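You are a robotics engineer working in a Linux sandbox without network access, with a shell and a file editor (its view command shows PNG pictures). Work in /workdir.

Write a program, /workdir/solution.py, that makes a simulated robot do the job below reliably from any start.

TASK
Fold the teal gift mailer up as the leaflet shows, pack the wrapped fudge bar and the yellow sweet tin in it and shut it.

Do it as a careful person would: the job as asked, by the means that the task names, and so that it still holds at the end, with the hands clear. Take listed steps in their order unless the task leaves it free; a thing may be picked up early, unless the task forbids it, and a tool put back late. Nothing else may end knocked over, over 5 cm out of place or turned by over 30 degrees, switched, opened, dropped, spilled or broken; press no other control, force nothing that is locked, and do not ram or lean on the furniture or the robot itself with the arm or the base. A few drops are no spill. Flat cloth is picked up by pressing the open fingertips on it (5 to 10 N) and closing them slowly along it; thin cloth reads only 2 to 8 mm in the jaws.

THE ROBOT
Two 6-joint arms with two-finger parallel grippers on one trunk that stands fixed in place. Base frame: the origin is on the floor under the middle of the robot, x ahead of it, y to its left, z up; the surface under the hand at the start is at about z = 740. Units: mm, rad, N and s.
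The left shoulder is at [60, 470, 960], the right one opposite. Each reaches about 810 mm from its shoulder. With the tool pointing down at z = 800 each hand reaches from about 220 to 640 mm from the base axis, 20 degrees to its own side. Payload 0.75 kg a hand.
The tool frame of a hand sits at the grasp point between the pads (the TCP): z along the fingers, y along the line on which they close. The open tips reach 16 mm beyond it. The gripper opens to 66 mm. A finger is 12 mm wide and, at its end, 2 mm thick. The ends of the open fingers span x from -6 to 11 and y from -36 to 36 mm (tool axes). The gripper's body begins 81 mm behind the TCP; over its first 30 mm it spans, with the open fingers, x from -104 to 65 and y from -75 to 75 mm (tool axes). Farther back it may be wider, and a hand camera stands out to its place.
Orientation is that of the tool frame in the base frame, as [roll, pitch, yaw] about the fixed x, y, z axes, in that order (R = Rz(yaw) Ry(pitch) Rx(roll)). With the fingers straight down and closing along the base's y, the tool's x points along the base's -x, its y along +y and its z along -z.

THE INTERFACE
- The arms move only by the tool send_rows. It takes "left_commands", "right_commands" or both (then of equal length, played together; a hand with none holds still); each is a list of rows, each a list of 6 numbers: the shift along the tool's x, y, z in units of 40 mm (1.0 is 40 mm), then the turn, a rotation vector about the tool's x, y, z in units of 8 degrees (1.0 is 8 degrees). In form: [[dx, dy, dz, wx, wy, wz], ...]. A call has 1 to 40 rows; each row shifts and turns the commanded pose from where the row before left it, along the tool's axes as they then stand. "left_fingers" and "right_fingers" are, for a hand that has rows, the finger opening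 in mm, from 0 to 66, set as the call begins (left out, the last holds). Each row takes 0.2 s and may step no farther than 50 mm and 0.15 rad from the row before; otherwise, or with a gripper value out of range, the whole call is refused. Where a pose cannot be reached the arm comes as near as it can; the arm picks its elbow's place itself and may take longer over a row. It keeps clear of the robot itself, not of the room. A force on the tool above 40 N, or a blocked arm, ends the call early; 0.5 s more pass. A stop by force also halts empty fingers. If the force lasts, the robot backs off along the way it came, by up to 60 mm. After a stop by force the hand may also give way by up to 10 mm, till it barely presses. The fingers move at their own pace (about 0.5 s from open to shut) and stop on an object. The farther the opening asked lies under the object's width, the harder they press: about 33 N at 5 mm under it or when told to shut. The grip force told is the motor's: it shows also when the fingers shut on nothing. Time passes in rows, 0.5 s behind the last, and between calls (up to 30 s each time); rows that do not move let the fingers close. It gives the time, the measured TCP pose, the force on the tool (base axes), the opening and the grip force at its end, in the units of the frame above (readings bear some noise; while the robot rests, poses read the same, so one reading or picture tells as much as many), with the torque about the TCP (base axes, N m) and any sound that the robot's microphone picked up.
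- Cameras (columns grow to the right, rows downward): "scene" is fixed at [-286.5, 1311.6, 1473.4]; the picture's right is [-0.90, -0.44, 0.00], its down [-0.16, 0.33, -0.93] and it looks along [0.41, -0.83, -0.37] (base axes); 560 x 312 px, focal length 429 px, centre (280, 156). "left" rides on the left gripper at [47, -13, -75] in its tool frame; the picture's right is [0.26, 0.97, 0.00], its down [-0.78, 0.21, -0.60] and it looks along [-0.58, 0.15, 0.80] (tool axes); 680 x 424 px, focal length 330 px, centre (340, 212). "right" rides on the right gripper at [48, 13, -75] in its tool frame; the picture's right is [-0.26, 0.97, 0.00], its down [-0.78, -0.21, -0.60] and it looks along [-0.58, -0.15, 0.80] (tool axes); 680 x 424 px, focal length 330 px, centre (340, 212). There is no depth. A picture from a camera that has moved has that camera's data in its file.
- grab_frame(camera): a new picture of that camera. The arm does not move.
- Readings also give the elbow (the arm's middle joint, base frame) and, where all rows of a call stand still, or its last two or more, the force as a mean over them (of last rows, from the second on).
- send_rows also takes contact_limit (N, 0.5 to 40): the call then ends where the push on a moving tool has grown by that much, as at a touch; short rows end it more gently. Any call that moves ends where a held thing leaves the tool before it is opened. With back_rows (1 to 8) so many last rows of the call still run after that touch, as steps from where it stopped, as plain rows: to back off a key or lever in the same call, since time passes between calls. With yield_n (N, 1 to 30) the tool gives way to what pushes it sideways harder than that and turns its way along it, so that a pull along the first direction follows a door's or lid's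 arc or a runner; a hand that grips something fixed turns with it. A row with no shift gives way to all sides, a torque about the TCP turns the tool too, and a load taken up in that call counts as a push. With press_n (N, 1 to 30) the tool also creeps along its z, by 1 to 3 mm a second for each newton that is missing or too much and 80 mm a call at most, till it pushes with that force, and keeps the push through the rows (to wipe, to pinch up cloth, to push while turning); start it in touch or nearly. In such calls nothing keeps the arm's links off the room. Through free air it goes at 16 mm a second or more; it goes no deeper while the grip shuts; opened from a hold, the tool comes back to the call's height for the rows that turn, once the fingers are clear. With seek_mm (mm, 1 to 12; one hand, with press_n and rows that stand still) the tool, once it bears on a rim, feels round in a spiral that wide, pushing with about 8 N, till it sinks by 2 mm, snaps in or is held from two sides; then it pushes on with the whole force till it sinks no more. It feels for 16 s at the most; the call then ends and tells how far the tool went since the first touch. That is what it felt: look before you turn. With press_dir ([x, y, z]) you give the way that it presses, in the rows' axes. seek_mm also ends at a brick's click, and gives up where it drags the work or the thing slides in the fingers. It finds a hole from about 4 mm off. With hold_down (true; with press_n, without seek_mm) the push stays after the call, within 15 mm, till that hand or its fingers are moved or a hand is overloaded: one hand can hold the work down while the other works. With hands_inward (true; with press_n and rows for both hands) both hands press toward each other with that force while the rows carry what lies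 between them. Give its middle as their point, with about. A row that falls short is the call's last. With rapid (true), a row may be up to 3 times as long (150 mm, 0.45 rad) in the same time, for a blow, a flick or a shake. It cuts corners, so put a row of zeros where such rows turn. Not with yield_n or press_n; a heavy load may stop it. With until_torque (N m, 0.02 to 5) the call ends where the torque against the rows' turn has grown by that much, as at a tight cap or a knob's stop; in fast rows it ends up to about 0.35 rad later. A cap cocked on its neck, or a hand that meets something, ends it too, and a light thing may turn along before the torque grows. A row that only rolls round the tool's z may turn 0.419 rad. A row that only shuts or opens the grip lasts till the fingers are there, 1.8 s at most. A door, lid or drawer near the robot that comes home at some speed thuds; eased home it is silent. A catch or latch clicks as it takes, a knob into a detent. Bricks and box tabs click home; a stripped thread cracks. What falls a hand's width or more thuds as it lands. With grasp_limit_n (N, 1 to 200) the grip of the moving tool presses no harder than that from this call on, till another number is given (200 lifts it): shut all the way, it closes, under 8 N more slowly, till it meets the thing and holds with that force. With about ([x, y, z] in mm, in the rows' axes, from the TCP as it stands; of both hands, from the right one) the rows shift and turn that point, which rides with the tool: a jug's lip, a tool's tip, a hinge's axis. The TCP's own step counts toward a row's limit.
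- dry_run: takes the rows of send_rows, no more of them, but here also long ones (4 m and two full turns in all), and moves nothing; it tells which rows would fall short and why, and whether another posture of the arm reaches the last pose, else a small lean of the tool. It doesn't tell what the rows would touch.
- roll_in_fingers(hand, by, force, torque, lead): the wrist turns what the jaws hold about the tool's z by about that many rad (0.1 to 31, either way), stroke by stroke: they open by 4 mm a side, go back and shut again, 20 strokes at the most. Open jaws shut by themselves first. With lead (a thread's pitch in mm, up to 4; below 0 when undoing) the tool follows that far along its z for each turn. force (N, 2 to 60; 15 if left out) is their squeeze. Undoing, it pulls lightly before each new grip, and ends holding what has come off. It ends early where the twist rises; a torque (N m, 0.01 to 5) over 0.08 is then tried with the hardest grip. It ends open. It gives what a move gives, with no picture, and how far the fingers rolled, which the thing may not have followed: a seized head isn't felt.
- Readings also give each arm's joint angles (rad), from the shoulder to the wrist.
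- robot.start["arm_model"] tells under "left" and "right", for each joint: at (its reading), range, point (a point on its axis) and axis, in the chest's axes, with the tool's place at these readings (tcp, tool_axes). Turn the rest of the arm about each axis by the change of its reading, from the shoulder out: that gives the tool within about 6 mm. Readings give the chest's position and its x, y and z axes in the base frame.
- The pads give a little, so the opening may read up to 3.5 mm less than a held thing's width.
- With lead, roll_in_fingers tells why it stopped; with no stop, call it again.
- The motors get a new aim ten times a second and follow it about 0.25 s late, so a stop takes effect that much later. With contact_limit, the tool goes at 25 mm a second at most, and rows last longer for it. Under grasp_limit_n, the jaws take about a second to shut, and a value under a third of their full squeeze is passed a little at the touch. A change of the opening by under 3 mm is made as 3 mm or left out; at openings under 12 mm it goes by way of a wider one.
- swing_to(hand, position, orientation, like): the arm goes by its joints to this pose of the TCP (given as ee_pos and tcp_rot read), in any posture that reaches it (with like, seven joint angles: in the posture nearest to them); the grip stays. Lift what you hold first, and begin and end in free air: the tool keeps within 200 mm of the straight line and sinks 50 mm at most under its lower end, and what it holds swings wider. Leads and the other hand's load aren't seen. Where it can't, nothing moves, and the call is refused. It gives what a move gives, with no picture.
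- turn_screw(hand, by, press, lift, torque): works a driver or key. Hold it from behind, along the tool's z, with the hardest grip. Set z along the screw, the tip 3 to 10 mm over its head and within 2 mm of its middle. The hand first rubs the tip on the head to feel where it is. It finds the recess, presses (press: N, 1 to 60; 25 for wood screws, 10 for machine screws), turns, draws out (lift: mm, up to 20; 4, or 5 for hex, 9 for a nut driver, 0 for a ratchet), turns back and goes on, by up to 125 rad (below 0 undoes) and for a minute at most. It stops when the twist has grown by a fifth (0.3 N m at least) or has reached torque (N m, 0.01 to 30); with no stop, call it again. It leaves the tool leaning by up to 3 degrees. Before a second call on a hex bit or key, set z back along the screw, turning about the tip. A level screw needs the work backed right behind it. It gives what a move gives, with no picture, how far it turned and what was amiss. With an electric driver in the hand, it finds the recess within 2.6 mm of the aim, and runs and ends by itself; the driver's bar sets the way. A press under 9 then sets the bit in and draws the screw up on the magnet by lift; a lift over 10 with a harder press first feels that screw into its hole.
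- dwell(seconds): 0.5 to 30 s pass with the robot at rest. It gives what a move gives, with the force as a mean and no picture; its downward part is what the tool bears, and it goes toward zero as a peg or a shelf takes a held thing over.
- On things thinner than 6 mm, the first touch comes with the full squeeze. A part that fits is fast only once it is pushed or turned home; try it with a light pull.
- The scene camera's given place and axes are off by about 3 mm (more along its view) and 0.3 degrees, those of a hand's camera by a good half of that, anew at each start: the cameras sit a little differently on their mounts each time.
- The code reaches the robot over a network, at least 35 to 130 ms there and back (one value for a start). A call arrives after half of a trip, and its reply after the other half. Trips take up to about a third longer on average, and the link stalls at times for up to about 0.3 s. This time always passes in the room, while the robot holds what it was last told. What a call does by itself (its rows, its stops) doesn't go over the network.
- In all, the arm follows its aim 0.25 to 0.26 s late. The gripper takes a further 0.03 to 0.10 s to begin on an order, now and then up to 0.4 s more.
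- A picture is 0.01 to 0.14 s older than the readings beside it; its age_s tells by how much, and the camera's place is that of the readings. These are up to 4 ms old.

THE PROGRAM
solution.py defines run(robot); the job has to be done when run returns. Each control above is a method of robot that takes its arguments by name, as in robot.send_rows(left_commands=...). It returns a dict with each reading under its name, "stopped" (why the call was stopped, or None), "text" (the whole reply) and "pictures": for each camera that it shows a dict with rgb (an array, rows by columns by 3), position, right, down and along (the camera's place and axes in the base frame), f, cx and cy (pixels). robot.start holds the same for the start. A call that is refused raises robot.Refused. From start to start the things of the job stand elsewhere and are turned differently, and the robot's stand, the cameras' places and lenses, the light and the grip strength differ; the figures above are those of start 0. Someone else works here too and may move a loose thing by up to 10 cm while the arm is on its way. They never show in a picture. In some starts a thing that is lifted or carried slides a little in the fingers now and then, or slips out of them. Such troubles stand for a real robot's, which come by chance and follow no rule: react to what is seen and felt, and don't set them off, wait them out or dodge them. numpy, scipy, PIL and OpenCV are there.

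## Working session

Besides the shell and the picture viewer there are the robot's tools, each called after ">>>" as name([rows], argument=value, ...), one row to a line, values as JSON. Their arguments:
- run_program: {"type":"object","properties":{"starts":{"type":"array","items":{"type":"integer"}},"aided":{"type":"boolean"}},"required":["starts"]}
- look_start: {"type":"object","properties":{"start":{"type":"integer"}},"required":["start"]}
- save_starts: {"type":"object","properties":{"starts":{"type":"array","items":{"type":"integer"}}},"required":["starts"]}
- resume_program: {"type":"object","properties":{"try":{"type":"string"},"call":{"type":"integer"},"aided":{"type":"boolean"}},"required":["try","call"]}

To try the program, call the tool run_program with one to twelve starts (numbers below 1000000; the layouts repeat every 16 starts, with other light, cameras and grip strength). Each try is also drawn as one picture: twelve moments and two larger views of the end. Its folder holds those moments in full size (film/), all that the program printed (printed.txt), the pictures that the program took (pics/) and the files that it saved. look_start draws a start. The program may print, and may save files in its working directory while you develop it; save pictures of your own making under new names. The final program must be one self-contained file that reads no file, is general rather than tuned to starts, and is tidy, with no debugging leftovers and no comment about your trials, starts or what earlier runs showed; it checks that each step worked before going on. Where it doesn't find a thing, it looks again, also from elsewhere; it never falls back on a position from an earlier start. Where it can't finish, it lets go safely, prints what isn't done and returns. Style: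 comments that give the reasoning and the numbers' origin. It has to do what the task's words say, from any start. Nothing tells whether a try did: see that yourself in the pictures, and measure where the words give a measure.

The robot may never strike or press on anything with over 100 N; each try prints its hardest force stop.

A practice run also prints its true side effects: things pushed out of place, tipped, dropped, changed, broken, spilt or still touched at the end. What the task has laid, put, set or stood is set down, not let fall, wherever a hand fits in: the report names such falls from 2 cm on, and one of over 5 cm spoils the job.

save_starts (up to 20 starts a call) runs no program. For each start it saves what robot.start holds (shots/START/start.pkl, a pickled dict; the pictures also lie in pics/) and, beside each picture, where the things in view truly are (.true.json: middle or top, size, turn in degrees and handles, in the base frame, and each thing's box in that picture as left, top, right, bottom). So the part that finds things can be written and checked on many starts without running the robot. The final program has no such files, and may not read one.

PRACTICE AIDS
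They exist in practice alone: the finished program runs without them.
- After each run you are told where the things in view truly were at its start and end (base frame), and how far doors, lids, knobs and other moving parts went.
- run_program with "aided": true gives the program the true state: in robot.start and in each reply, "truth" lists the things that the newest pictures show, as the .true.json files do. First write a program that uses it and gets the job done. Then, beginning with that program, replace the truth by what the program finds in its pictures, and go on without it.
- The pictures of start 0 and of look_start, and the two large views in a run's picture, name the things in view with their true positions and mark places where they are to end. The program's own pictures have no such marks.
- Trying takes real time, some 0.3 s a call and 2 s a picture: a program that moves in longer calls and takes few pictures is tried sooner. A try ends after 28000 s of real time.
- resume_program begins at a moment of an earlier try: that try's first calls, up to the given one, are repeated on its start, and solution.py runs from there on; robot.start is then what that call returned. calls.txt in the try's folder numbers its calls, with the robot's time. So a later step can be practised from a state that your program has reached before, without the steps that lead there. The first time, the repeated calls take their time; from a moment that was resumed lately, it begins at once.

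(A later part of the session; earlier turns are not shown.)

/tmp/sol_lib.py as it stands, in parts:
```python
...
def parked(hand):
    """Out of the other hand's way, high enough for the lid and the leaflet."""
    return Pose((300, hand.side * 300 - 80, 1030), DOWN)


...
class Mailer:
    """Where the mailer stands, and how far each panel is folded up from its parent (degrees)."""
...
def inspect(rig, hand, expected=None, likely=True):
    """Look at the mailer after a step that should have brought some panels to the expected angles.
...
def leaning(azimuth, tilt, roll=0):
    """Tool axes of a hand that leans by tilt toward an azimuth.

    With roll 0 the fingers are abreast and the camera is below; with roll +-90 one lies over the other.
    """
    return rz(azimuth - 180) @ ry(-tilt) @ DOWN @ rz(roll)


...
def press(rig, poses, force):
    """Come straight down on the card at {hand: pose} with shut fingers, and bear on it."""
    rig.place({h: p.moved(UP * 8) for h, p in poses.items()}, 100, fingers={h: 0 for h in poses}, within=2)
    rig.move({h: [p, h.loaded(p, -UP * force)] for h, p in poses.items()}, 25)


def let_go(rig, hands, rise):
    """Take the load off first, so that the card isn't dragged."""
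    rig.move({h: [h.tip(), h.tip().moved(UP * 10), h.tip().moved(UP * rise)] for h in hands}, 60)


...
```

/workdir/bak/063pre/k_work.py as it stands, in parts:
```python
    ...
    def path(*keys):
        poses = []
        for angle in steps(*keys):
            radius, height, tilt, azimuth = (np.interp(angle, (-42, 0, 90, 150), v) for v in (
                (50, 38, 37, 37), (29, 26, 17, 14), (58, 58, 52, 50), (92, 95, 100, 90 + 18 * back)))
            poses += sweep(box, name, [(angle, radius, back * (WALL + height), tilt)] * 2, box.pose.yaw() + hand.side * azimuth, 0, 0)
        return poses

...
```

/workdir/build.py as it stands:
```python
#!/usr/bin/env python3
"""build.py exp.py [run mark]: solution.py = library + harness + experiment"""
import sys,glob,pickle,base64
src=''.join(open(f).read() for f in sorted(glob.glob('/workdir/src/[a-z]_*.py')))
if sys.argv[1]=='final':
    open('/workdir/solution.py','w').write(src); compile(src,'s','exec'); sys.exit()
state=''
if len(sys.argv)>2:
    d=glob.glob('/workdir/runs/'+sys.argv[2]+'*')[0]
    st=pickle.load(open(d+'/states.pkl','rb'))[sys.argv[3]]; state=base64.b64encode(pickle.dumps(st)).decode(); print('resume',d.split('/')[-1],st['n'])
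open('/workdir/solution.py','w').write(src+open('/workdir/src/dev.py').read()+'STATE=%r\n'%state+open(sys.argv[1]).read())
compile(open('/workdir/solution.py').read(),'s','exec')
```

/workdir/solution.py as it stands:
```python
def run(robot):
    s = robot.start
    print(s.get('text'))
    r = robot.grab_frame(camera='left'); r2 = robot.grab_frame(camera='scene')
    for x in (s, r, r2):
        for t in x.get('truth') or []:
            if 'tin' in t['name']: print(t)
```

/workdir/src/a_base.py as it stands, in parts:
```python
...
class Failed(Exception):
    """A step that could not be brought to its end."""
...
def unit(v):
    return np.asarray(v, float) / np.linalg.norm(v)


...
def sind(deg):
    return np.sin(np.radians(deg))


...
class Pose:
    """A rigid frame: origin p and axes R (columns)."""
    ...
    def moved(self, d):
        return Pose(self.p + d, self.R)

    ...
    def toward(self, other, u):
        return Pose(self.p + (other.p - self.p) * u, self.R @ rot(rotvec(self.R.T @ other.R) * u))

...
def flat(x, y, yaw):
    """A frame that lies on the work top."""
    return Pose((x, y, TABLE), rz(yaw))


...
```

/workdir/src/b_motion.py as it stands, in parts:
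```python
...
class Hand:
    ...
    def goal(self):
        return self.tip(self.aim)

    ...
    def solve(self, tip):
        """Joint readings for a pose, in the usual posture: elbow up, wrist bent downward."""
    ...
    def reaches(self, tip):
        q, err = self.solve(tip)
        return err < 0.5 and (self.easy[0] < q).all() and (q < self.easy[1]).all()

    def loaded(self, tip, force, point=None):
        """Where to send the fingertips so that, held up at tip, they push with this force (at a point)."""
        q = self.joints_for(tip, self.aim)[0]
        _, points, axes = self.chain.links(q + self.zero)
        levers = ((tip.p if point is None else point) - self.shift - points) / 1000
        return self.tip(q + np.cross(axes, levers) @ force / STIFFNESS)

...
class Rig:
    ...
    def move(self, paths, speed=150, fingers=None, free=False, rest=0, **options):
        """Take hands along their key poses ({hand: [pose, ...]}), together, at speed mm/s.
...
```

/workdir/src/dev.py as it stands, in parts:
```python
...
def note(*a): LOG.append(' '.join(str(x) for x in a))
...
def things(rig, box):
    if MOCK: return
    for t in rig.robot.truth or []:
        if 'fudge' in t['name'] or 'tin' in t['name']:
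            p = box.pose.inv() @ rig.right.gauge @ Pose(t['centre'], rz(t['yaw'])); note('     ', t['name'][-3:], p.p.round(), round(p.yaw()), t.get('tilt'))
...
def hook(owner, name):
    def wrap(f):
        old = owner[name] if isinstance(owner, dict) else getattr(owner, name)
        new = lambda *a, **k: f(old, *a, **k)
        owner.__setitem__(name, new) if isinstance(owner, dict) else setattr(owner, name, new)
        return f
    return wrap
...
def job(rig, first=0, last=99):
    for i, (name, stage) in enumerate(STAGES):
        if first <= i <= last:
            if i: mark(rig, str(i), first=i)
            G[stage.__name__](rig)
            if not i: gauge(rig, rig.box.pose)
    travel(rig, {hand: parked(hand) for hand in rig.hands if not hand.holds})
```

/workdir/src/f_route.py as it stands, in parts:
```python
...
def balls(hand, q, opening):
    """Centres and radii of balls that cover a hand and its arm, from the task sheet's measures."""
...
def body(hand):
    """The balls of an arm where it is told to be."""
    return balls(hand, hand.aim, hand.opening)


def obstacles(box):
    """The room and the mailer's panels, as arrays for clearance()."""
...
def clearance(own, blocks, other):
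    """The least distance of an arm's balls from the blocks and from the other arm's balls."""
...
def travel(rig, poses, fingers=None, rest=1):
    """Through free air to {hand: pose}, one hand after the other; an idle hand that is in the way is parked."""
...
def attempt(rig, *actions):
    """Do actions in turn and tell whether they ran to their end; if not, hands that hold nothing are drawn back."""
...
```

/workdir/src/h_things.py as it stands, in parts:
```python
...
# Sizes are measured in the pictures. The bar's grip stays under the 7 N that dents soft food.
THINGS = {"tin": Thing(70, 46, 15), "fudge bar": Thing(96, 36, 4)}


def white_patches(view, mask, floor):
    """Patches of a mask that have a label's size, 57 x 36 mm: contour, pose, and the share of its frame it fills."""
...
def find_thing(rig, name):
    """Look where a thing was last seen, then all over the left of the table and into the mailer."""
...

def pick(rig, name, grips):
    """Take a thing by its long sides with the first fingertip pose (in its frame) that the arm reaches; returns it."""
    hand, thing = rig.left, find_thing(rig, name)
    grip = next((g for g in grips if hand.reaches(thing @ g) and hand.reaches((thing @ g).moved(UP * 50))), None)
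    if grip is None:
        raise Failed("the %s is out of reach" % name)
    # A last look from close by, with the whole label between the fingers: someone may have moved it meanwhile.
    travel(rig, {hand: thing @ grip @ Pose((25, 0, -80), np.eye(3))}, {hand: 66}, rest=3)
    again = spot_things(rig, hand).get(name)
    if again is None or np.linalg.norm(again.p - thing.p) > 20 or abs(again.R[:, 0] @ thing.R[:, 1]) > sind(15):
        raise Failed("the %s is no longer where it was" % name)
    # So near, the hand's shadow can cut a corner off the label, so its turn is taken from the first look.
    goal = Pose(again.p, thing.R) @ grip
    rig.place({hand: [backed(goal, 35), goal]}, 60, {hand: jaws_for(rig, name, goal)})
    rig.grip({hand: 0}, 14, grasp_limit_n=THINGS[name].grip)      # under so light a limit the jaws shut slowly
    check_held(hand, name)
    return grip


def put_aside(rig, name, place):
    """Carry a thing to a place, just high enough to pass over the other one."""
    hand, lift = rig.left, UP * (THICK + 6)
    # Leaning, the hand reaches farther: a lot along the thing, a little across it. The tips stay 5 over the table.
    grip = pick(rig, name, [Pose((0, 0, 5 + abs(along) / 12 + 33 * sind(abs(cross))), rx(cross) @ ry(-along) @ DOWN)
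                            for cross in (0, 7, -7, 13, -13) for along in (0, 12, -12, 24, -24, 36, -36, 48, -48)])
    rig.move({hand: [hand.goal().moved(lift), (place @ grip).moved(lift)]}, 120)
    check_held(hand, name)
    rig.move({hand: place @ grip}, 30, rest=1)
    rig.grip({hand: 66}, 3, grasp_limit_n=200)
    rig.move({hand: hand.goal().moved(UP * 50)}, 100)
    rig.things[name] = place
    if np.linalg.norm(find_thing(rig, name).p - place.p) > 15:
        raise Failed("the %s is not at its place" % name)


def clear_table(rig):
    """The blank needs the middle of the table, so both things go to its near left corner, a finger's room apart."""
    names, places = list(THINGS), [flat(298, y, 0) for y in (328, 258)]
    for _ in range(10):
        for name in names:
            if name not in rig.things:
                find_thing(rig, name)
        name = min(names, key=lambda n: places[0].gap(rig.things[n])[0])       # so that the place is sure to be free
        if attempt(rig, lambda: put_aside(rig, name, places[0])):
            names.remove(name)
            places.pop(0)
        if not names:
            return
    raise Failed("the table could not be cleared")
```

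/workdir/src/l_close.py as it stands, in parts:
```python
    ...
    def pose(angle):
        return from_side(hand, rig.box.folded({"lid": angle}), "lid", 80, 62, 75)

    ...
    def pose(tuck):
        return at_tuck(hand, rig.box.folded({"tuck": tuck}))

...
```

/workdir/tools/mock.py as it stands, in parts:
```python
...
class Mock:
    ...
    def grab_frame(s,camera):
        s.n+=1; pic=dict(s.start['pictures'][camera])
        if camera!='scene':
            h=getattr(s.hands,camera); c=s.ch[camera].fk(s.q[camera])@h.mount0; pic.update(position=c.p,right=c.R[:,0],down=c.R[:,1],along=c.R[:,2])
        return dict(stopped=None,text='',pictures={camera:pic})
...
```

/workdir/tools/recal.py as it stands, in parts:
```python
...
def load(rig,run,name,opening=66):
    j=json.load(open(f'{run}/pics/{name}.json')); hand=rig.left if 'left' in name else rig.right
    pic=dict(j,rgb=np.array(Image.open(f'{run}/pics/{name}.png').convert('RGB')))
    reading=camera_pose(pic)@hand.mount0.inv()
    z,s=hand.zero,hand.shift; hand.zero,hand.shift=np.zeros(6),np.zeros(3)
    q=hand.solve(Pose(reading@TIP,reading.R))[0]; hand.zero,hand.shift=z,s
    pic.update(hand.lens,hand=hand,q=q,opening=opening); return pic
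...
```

```bash
cd /workdir; ./build.py final; ls shots | head -30 | tr '\n' ' '; cat > /tmp/cov.py <<'E'
import sys,pickle; sys.path.insert(0,'/workdir')
from solution import *
class R: pass
r=R(); r.start=pickle.load(open('/workdir/shots/3/start.pkl','rb')); rig=Rig(r)
def grips(crosses): return [Pose((0, 0, 5 + abs(along) / 12 + 33 * sind(abs(cross))), rx(cross) @ ry(-along) @ DOWN)
                            for cross in crosses for along in (0, 12, -12, 24, -24, 36, -36, 48, -48)]
def ok(hand,thing,gs): return any(hand.reaches(thing @ g) and hand.reaches((thing @ g).moved(UP * 50)) for g in gs)
G0,G7=grips((0,)),grips((7,-7))
for yaw in (-20,0,24,45):
    print('yaw',yaw,' y=',list(range(200,-81,-40)))
    for x in range(660,419,-30):
        line=''
        for y in range(200,-81,-40):
            t=flat(x,y,yaw)
            line+=' '+('L' if ok(rig.left,t,G0) else 'l' if ok(rig.left,t,G7) else '.')+('R' if ok(rig.right,t,G0) else 'r' if ok(rig.right,t,G7) else '.')+' '
        print(x,line,flush=True)
E
time python /tmp/cov.py
```

```text
0 1 10 102 105 106 11 12 13 14 15 2 3 4 5 6 7 8 9 yaw -20  y= [200, 160, 120, 80, 40, 0, -40, -80]
660  L.  L.  L.  ..  ..  ..  ..  .. 
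630  L.  L.  L.  L.  ..  ..  ..  .. 
600  L.  L.  L.  L.  L.  ..  ..  .. 
570  L.  L.  L.  L.  L.  L.  ..  .r 
540  L.  L.  L.  L.  L.  L.  l.  .R 
510  L.  L.  L.  L.  L.  L.  Lr  .R 
480  L.  L.  L.  L.  L.  Lr  LR  lR 
450  L.  L.  L.  L.  L.  Lr  LR  LR 
420  L.  L.  L.  L.  L.  LR  LR  LR 
yaw 0  y= [200, 160, 120, 80, 40, 0, -40, -80]
660  L.  L.  l.  ..  ..  ..  ..  .. 
630  L.  L.  L.  l.  ..  ..  ..  .r 
600  L.  L.  L.  L.  l.  ..  .r  .R 
570  L.  L.  L.  L.  L.  ..  .R  .R 
540  L.  L.  L.  L.  L.  lr  .R  .R 
510  L.  L.  L.  L.  L.  LR  .R  .R 
480  L.  L.  L.  L.  Lr  LR  lR  .R 
450  L.  L.  L.  L.  LR  LR  LR  .R 
420  L.  L.  L.  L.  LR  LR  LR  .R 
yaw 24  y= [200, 160, 120, 80, 40, 0, -40, -80]
660  l.  ..  ..  ..  ..  ..  ..  .. 
630  L.  l.  ..  ..  ..  ..  ..  .R 
600  L.  L.  l.  ..  ..  ..  .R  .R 
570  L.  L.  L.  l.  ..  .R  .R  .R 
540  L.  L.  L.  L.  .R  .R  .R  .R 
510  L.  L.  L.  L.  lR  .R  .R  .R 
480  L.  L.  L.  LR  LR  .R  .R  .R 
450  L.  L.  L.  LR  LR  lR  .R  .R 
420  L.  L.  Lr  LR  LR  LR  .R  .R 
yaw 45  y= [200, 160, 120, 80, 40, 0, -40, -80]
660  ..  ..  ..  ..  ..  ..  ..  .. 
630  ..  ..  ..  ..  ..  ..  .r  .R 
600  l.  l.  ..  ..  ..  ..  .R  .R 
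570  L.  l.  ..  ..  ..  .R  .R  .R 
540  L.  L.  l.  ..  ..  .R  .R  .R 
510  L.  L.  L.  l.  .R  .R  .R  .R 
480  L.  L.  L.  LR  lR  .R  .R  .R 
450  L.  L.  Lr  LR  LR  lR  .R  .R 
420  L.  L.  LR  LR  LR  lR  .R  .R 
real	1m24.693s
user	1m23.323s
sys	0m0.165s
```

```bash
cd /workdir; sed -n 1,110p src/k_work.py; grep -n "^def \|^[A-Z_, ]* = " src/a_base.py
```

```text
# ---------------------------------------------------------------- front and back wall
# A wall's crease springs back by about 63 degrees from the farthest it was bent, so each panel is
# bent that much too far. The hand gives way by about 1.5 mm for each newton: loaded() allows for it.

def leaning(azimuth, tilt, roll=0):
    """Tool axes of a hand that leans by tilt toward an azimuth.

    With roll 0 the fingers are abreast and the camera is below; with roll +-90 one lies over the other.
    """
    return rz(azimuth - 180) @ ry(-tilt) @ DOWN @ rz(roll)


def stacked(azimuth, tilt, camera=180):
    """One finger over the other, with the camera toward an azimuth. Also the lower finger's sign."""
    roll = 90 if sind(camera - azimuth) * (leaning(0, 0, 90)[1, 0]) > 0 else -90
    return leaning(azimuth, tilt, roll), int(np.sign(leaning(0, 0, roll)[0, 1]))


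def finger_at(point, R, sign, opening):
    """The pose that puts the tip of one finger (sign: its side along the tool's y) at a point."""
    return Pose(np.asarray(point, float) - R[:, 1] * sign * opening / 2, R)


def press(rig, poses, force):
    """Come straight down on the card at {hand: pose} with shut fingers, and bear on it."""
    rig.place({h: p.moved(UP * 8) for h, p in poses.items()}, 100, fingers={h: 0 for h in poses}, within=2)
    rig.move({h: [p, h.loaded(p, -UP * force)] for h, p in poses.items()}, 25)


def let_go(rig, hands, rise):
    """Take the load off first, so that the card isn't dragged."""
    rig.move({h: [h.tip(), h.tip().moved(UP * 10), h.tip().moved(UP * rise)] for h in hands}, 60)


def slide(rig, goal, spots, lean=25):
    """Drag the flat blank toward a goal with fingertips pressed on it at {hand: (x, y)}."""
    def on(hand, pose):
        return Pose(pose @ (*spots[hand], CARD), leaning(hand.side * 110, lean))

    def pulling(hand, a, b):                  # the table's friction is nearly as much as the 5 N pressed with
        return hand.loaded(on(hand, b), 4.5 * unit(on(hand, b).p - on(hand, a).p) - 5 * UP)

    start = rig.box.pose
    travel(rig, {h: on(h, start).moved(UP * 60) if h in spots else parked(h) for h in rig.hands}, {h: 0 for h in spots})
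    press(rig, {h: on(h, start) for h in spots}, 5)
    way = [start.toward(goal, u) for u in np.linspace(0, 1, 20)]
    rig.move({h: [pulling(h, a, b) for a, b in zip(way, way[1:])] for h in spots}, 80)
    let_go(rig, list(spots), 60)
    rig.box = Mailer(goal, rig.box.angles)


def curl(rig, hand, name, length, angle):
    """Bend a flat panel up: one finger stands behind its crease, the other squeezes its edge, and the hand rocks.

    The crease takes about 6 N at the edge. Friction gives that from a squeeze of 15 N, and the standing
    finger needs 22 N of weight not to slide under that squeeze.
    """
    squeeze, weight = 15, 22
    out = rig.box.pose.R @ PANELS[name][2]
    azimuth, span = np.degrees(np.arctan2(out[1], out[0])), length + 7
    edge = rig.box.folded({name: 0}).on(name, length - 2)
    foot = edge - out * span + UP * CARD
    R, outer = stacked(azimuth, 4.5)          # a lean that sets the outer finger lower by the card's thickness
    start = finger_at(edge + out * 7, R, outer, span)

    def rocked(tilt, force):
        return hand.loaded(finger_at(foot, stacked(azimuth, tilt)[0], -outer, span), -UP * force, foot)

    travel(rig, {rig.other(hand): parked(rig.other(hand)), hand: start.moved(UP * 60)}, {hand: span})
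    rig.place({hand: start.moved(UP * 6)}, 80)
    # The outer finger comes down on the table and nudges the blank, so it is sure to lie against the edge.
    nudge = [hand.loaded(start.moved(-out * d), -UP * 5) for d in (0, 11)]
    rig.move({hand: nudge + [hand.loaded(finger_at(edge, stacked(azimuth, 2.5)[0], outer, span), -UP * weight)]}, 25)
    rig.move({hand: rocked(2, weight)}, fingers={hand: span - 12}, rest=3, grasp_limit_n=squeeze)
    rig.move({hand: [rocked(a, weight) for a in steps(2, -angle)[1:]]}, 60, rest=3)
    rig.move({hand: rocked(-angle, 9)})        # opening drives the lower finger down, so most of the load goes first
    rig.move({hand: rocked(-angle, 0)}, fingers={hand: 66}, rest=2, grasp_limit_n=200)
    let_go(rig, [hand], 50)


def on_face(box, name, key, azimuth, opening=0, camera=180):
    """The lower fingertip on a panel's outer face, for a key: its angle, radius, place along, and the hand's tilt."""
    angle, radius, along, tilt = key
    R, lower = stacked(azimuth, tilt, camera)
    return finger_at(box.folded({name: angle}).on(name, radius, along, 0 if opening else 1), R, lower, opening)


def sweep(box, name, keys, *hold):
    """Poses of on_face() through a list of keys, 5 degrees apart."""
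    return [on_face(box, name, key, *hold) for a, b in zip(keys, keys[1:])
            for key in np.linspace(a, b, int(abs(b[0] - a[0]) / 5) + 2)[1:]]


def felt_angle(hand, box, name, opening, sign):
    """The angle of a panel whose outer face touches this fingertip."""
    _, crease, out, _ = PANELS[name]
    tip = hand.tip() @ (0, sign * opening / 2, 0)
    d = box.folded({name: 0}).frame(name).inv() @ tip - crease
    return np.degrees(np.arctan2(d[2], d @ out) + (CARD / 2 + (0 if opening else 1)) / np.hypot(d[2], d @ out))


def dragged(box, holder, hold):
    """The mailer, moved as far as the fingertips that press on it have given way since hold."""
    return Mailer(box.pose.moved((holder.tip().p - hold.p) * (1, 1, 0)), box.angles)


def raise_back(rig):
    """Slip a finger under the bent tuck flap and swing back wall and lid up as one board.
19:TABLE = 740.0                        # height of the work top, from the task sheet
20:UP = np.array([0.0, 0.0, 1.0])
21:DOWN = np.diag([-1.0, 1.0, -1.0])    # fingers straight down, closing along the base's y
22:TIP = np.array([3.3, 0.0, 16.0])     # middle of the two fingertip edges in the tool frame
23:JOINTS = [0, 1, 3, 4, 5, 6]          # the third of the seven readings is a dummy
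30:def vec(*a):
34:def unit(v):
38:def rot(w):
48:def rotvec(m):
52:def rx(deg):
56:def ry(deg):
60:def rz(deg):
64:def sind(deg):
68:def cosd(deg):
72:def steps(first, last):
109:def flat(x, y, yaw):
114:def backed(pose, distance):
140:            R = R @ step
```

```bash
cd /workdir; cat > solution.py <<'E'
def run(robot):
    s = robot.start
    print(s['left_ee_pos'], s['left_tcp_rot'], s['left_ft_force'], s['left_opening'])
    r = robot.grab_frame(camera='left'); r2 = robot.grab_frame(camera='scene')
    for t in r2.get('truth') or []:
        if 'tin' in t['name']: print(t)
E
python - <<'E'
import sys
sys.path.insert(0,'/workdir/tools'); from ed import *
import inspect, ed; print(inspect.getsource(ed))
E
```

```text
def sub(f,a,b):
    f='/workdir/src/'+f+'.py'; s=open(f).read(); assert s.count(a)==1,(f,a,s.count(a)); open(f,'w').write(s.replace(a,b))
def cut(f,a,b,new=''):
    """replace from a up to (not including) b; b None = end of file"""
    f='/workdir/src/'+f+'.py'; s=open(f).read(); assert s.count(a)==1,(f,a,s.count(a)); i=s.index(a); j=s.index(b,i+1) if b else len(s); open(f,'w').write(s[:i]+new+s[j:])
```

>>> resume_program(try="089_start115", call=58, aided=true)

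```text
start 115: the program ran to its end; ended at 113 s after 2 calls; force stops 0; side effects: none; picture: runs/094_start115/film.png
truly, at the start (base frame, mm): teal gift mailer middle [379.0, -180.0, 741.0], turned -81.0 degrees; wrapped fudge bar middle [359.0, 131.0, 749.0], turned -33.0 degrees; teal gift mailer inside top [382.0, -179.0, 743.0], turned -81.0 degrees; yellow sweet tin middle [540.0, 78.0, 749.0], turned 23.0 degrees; teal gift mailer right wall top middle [403.0, -331.0, 741.0], turned to 0.0 degrees (shut 90.0, open 0.0); teal gift mailer right back ear middle [477.0, -274.0, 741.0], turned to 0.0 degrees (shut 90.0, open 0.0); teal gift mailer right inner wall middle [408.0, -364.0, 741.0], turned to 0.0 degrees (shut 90.0, open 0.0); teal gift mailer right outer wall middle [397.0, -298.0, 741.0], turned to -0.0 degrees (shut 90.0, open 0.0); teal gift mailer right lid wing middle [559.0, -252.0, 741.0], turned to 0.0 degrees (shut 90.0, open 0.0); teal gift mailer left inner wall middle [349.0, 4.0, 741.0], turned to 0.0 degrees (shut 90.0, open 0.0); teal gift mailer right front ear middle [314.0, -300.0, 741.0], turned to -0.0 degrees (shut 90.0, open 0.0); teal gift mailer left wall top middle [354.0, -29.0, 741.0], turned to 0.0 degrees (shut 90.0, open 0.0); teal gift mailer back wall middle [462.0, -167.0, 741.0], turned to -0.0 degrees (shut 90.0, open 0.0); teal gift mailer left outer wall middle [360.0, -63.0, 741.0], turned to -0.0 degrees (shut 90.0, open 0.0); teal gift mailer lid middle [543.0, -154.0, 741.0], turned to -0.0 degrees (shut 90.0, open 0.0); teal gift mailer left back ear middle [443.0, -60.0, 741.0], turned to 0.0 degrees (shut 90.0, open 0.0)
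truly, at the end (base frame, mm): teal gift mailer middle [379.0, -180.0, 741.0], turned -81.0 degrees; wrapped fudge bar middle [290.0, 331.0, 749.0], turned 1.0 degrees; teal gift mailer inside top [382.0, -179.0, 743.0], turned -81.0 degrees; yellow sweet tin middle [544.0, 26.0, 749.0], turned 21.0 degrees; teal gift mailer left lid wing middle [527.0, -56.0, 741.0], turned to 0.0 degrees (shut 90.0, open 0.0); teal gift mailer left back ear middle [443.0, -60.0, 741.0], turned to 0.0 degrees (shut 90.0, open 0.0); teal gift mailer left inner wall middle [349.0, 4.0, 741.0], turned to 0.0 degrees (shut 90.0, open 0.0); teal gift mailer left outer wall middle [360.0, -63.0, 741.0], turned to -0.0 degrees (shut 90.0, open 0.0); teal gift mailer back wall middle [462.0, -167.0, 741.0], turned to -0.0 degrees (shut 90.0, open 0.0); teal gift mailer left front ear middle [280.0, -86.0, 741.0], turned to -0.0 degrees (shut 90.0, open 0.0); teal gift mailer right front ear middle [314.0, -300.0, 741.0], turned to -0.0 degrees (shut 90.0, open 0.0); teal gift mailer right inner wall middle [408.0, -364.0, 741.0], turned to 0.0 degrees (shut 90.0, open 0.0); teal gift mailer right wall top middle [403.0, -331.0, 741.0], turned to 0.0 degrees (shut 90.0, open 0.0); teal gift mailer right outer wall middle [397.0, -298.0, 741.0], turned to -0.0 degrees (shut 90.0, open 0.0); teal gift mailer right lid wing middle [559.0, -252.0, 741.0], turned to 0.0 degrees (shut 90.0, open 0.0); teal gift mailer front wall middle [296.0, -193.0, 741.0], turned to 0.0 degrees (shut 90.0, open 0.0)
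truly, parts that move: teal gift mailer right wall top turns from 90 (shut) to 0 (open) degrees: 0 at the start, 0 to 0 on the way, 0 at the end; teal gift mailer right back ear turns from 90 (shut) to 0 (open) degrees: 0 at the start, 0 to 0 on the way, 0 at the end; teal gift mailer right inner wall turns from 90 (shut) to 0 (open) degrees: 0 at the start, 0 to 0 on the way, 0 at the end; teal gift mailer right outer wall turns from 90 (shut) to 0 (open) degrees: -0 at the start, -0 to -0 on the way, -0 at the end; teal gift mailer right lid wing turns from 90 (shut) to 0 (open) degrees: 0 at the start, 0 to 0 on the way, 0 at the end; teal gift mailer left inner wall turns from 90 (shut) to 0 (open) degrees: 0 at the start, 0 to 0 on the way, 0 at the end; teal gift mailer right front ear turns from 90 (shut) to 0 (open) degrees: -0 at the start, -0 to -0 on the way, -0 at the end; teal gift mailer left wall top turns from 90 (shut) to 0 (open) degrees: 0 at the start, 0 to 0 on the way, 0 at the end
[542.0, 78.6, 772.5] [-3.063, 0.243, -2.778] [13.2, -12.0, -2.8] 65.9
{'name': 'yellow sweet tin', 'centre': [544.0, 26.0, 749.0], 'size': [70.0, 46.0, 18.0], 'yaw': 21.0, 'tilt': 0, 'foot_top_z': [740.0, 758.0]}
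```

```bash
cd /workdir; python - <<'E'
import sys
sys.path.insert(0,'/workdir/tools'); from ed import *
sub('h_things','''THINGS = {"tin": Thing(70, 46, 15), "fudge bar": Thing(96, 36, 4)}
''','''THINGS = {"tin": Thing(70, 46, 15), "fudge bar": Thing(96, 36, 4)}
# Fingertip poses in a thing's frame, their lower corners 5 over the table. Leaning along it, the hand reaches farther.
GRIPS = [Pose((0, 0, 5 + abs(lean) / 12), ry(-lean) @ DOWN) for lean in (0, 12, -12, 24, -24, 36, -36, 48, -48)]
''')
cut('h_things','def pick(rig, name, grips):','    if grip is None:','''def first_in_reach(hand, frame, tips):
    """The first of some fingertip poses in a frame that the arm can come down to, or None."""
    return next((tip for tip in tips if all(hand.reaches((frame @ tip).moved(UP * z)) for z in (0, 50))), None)


def pick(rig, name, grips):
    """Take a thing by its long sides with one of some fingertip poses in its frame; returns that pose."""
    hand, thing = rig.left, find_thing(rig, name)
    grip = first_in_reach(hand, thing, grips)
''')
cut('h_things','    # Leaning, the hand reaches farther: a lot','    rig.move({hand: [hand.goal().moved(lift)','''    grip = pick(rig, name, GRIPS)
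''')
sub('h_things','''def clear_table(rig):''','''def draw_nearer(rig, name):
    """Drag a thing 80 mm toward the shoulder by its top: shut fingers can lean any way, so they outreach a grip."""
    hand, middle = rig.left, rig.things[name].p
    inward = unit((hand.chain.point[1] - middle) * (1, 1, 0))
    frame = Pose(middle, rz(np.degrees(np.arctan2(inward[1], inward[0]))))
    # Held ahead of its middle, it follows without spinning. The tips touch with a corner, 6 from their middle.
    tip = first_in_reach(hand, frame, [Pose((8, 0, THICK + 6 * sind(lean)), leaning(0, lean)) for lean in (20, 30, 40, 50)])
    if tip is None:
        raise Failed("the %s is out of reach" % name)
    top, weight = frame @ tip, 4              # N, too little to dent the fudge
    travel(rig, {hand: top.moved(UP * 50)}, {hand: 0})
    press(rig, {hand: top}, weight)
    rig.move({hand: [hand.loaded(top.moved(inward * d), weight * (inward / 2 - UP)) for d in (0, 40, 80)]}, 50)
    let_go(rig, [hand], 50)
    rig.things[name] = rig.things[name].moved(inward * 80)


def clear_table(rig):''')
sub('h_things','''            places.pop(0)
        if not names:''','''            places.pop(0)
        elif first_in_reach(rig.left, rig.things[name], GRIPS) is None:
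            attempt(rig, lambda: draw_nearer(rig, name))
        if not names:''')
sub('h_things','for _ in range(10):\n        for name in names:','for _ in range(14):\n        for name in names:')
E
./build.py final; awk 'length>125' solution.py; cat > /tmp/cov2.py <<'E'
import sys,pickle; sys.path.insert(0,'/workdir')
from solution import *
class R: pass
r=R(); r.start=pickle.load(open('/workdir/shots/3/start.pkl','rb')); rig=Rig(r); hand=rig.left
rig.right.aim=rig.right.solve(parked(rig.right))[0]; rig.box=Mailer(flat(379,-180,9))
print('y=',list(range(240,-121,-40)))
for x in range(690,419,-30):
    line=''
    for y in range(240,-121,-40):
        middle=vec(x,y,TABLE); inward = unit((hand.chain.point[1] - middle) * (1, 1, 0))
        frame = Pose(middle, rz(np.degrees(np.arctan2(inward[1], inward[0]))))
        tips=[Pose((8, 0, THICK + 6 * sind(lean)), leaning(0, lean)) for lean in (20, 30, 40, 50)]
        tip = first_in_reach(hand, frame, tips)
        if tip is None: line+='   .    '
        else:
            b=balls(hand,hand.solve((frame@tip).moved(UP*50))[0],0)
            line+=' %d(%3d)'%(20+10*tips.index(tip), clearance(b,obstacles(rig.box),body(rig.right)))
    print(x,line,flush=True)
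E
python /tmp/cov2.py
```

```text
y= [240, 200, 160, 120, 80, 40, 0, -40, -80, -120]
690  30( -7) 30( -3) 40(  7)   .       .       .       .       .       .       .    
660  20( 18) 20( 17) 30( 23) 30( 27) 40( 50)   .       .       .       .       .    
630  20( 40) 20( 40) 20( 37) 30( 49) 30( 49) 40( 50)   .       .       .       .    
600  20( 49) 20( 49) 20( 49) 20( 49) 30( 49) 30( 49) 40( 50)   .       .       .    
570  20( 49) 20( 49) 20( 49) 20( 49) 20( 49) 30( 49) 30( 49)   .       .       .    
540  20( 49) 20( 49) 20( 49) 20( 49) 20( 49) 20( 49) 30( 49) 40( 50)   .       .    
510  20( 49) 20( 49) 20( 49) 20( 49) 20( 49) 20( 49) 20( 49) 30( 49) 40( 50)   .    
480  20( 49) 20( 49) 20( 49) 20( 49) 20( 49) 20( 49) 20( 49) 20( 49) 30( 49)   .    
450    .     20( 49) 20( 49) 20( 49) 20( 49) 20( 49) 20( 49) 20( 49) 30( 49) 40( 50)
420    .       .     20( 49) 20( 49) 20( 49) 20( 49) 20( 49) 20( 49) 20( 49) 30( 49)
```

```bash
cd /workdir; cat > exp/drag.py <<'E'
def shove(rig):
    hand = rig.left; tin = find_thing(rig, 'tin'); rnd = np.random.default_rng(int(abs(rig.robot.start['left_ee_pos'][0]) * 10))
    for _ in range(200):
        goal = tin.p + rz(rnd.uniform(-100, 10))[:, 0] * rnd.uniform(60, 110)
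        inward = unit((hand.chain.point[1] - goal) * (1, 1, 0)); R = rz(np.degrees(np.arctan2(inward[1], inward[0])))
        tip = first_in_reach(hand, Pose(goal, R), [Pose((0, 0, THICK + 6 * sind(lean)), leaning(0, lean)) for lean in (20, 30, 40)])
        if tip is not None and first_in_reach(hand, Pose(goal, tin.R), GRIPS) is None and first_in_reach(hand, Pose(tin.p, R), [tip]): break
    else: note('no shove'); return
    a, b = Pose(tin.p, R) @ tip, Pose(goal, R) @ tip; d = unit(b.p - a.p)
    travel(rig, {hand: a.moved(UP * 50)}, {hand: 0}); press(rig, {hand: a}, 4)
    rig.move({hand: [hand.loaded(a.toward(b, u), 4 * (d / 2 - UP)) for u in (0, .5, 1)]}, 50); let_go(rig, [hand], 50)
    note('shoved from', tin.p, 'to', goal); rig.things['tin'] = Pose(goal, tin.R)
@hook(G, 'draw_nearer')
def _near(old, rig, name):
    note('DRAW', name, rig.things[name].p, round(rig.things[name].yaw())); old(rig, name); note('DRAWN', rig.things[name].p)
def experiment(rig, first=0):
    job(rig, 0, 0); shove(rig); clear_table(rig)
    for t in rig.robot.truth or []:
        if 'fudge' in t['name'] or 'tin' in t['name']: print(t['name'], t.get('centre'), t.get('yaw'))
E
./build.py exp/drag.py
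```

```text
(no output)
```

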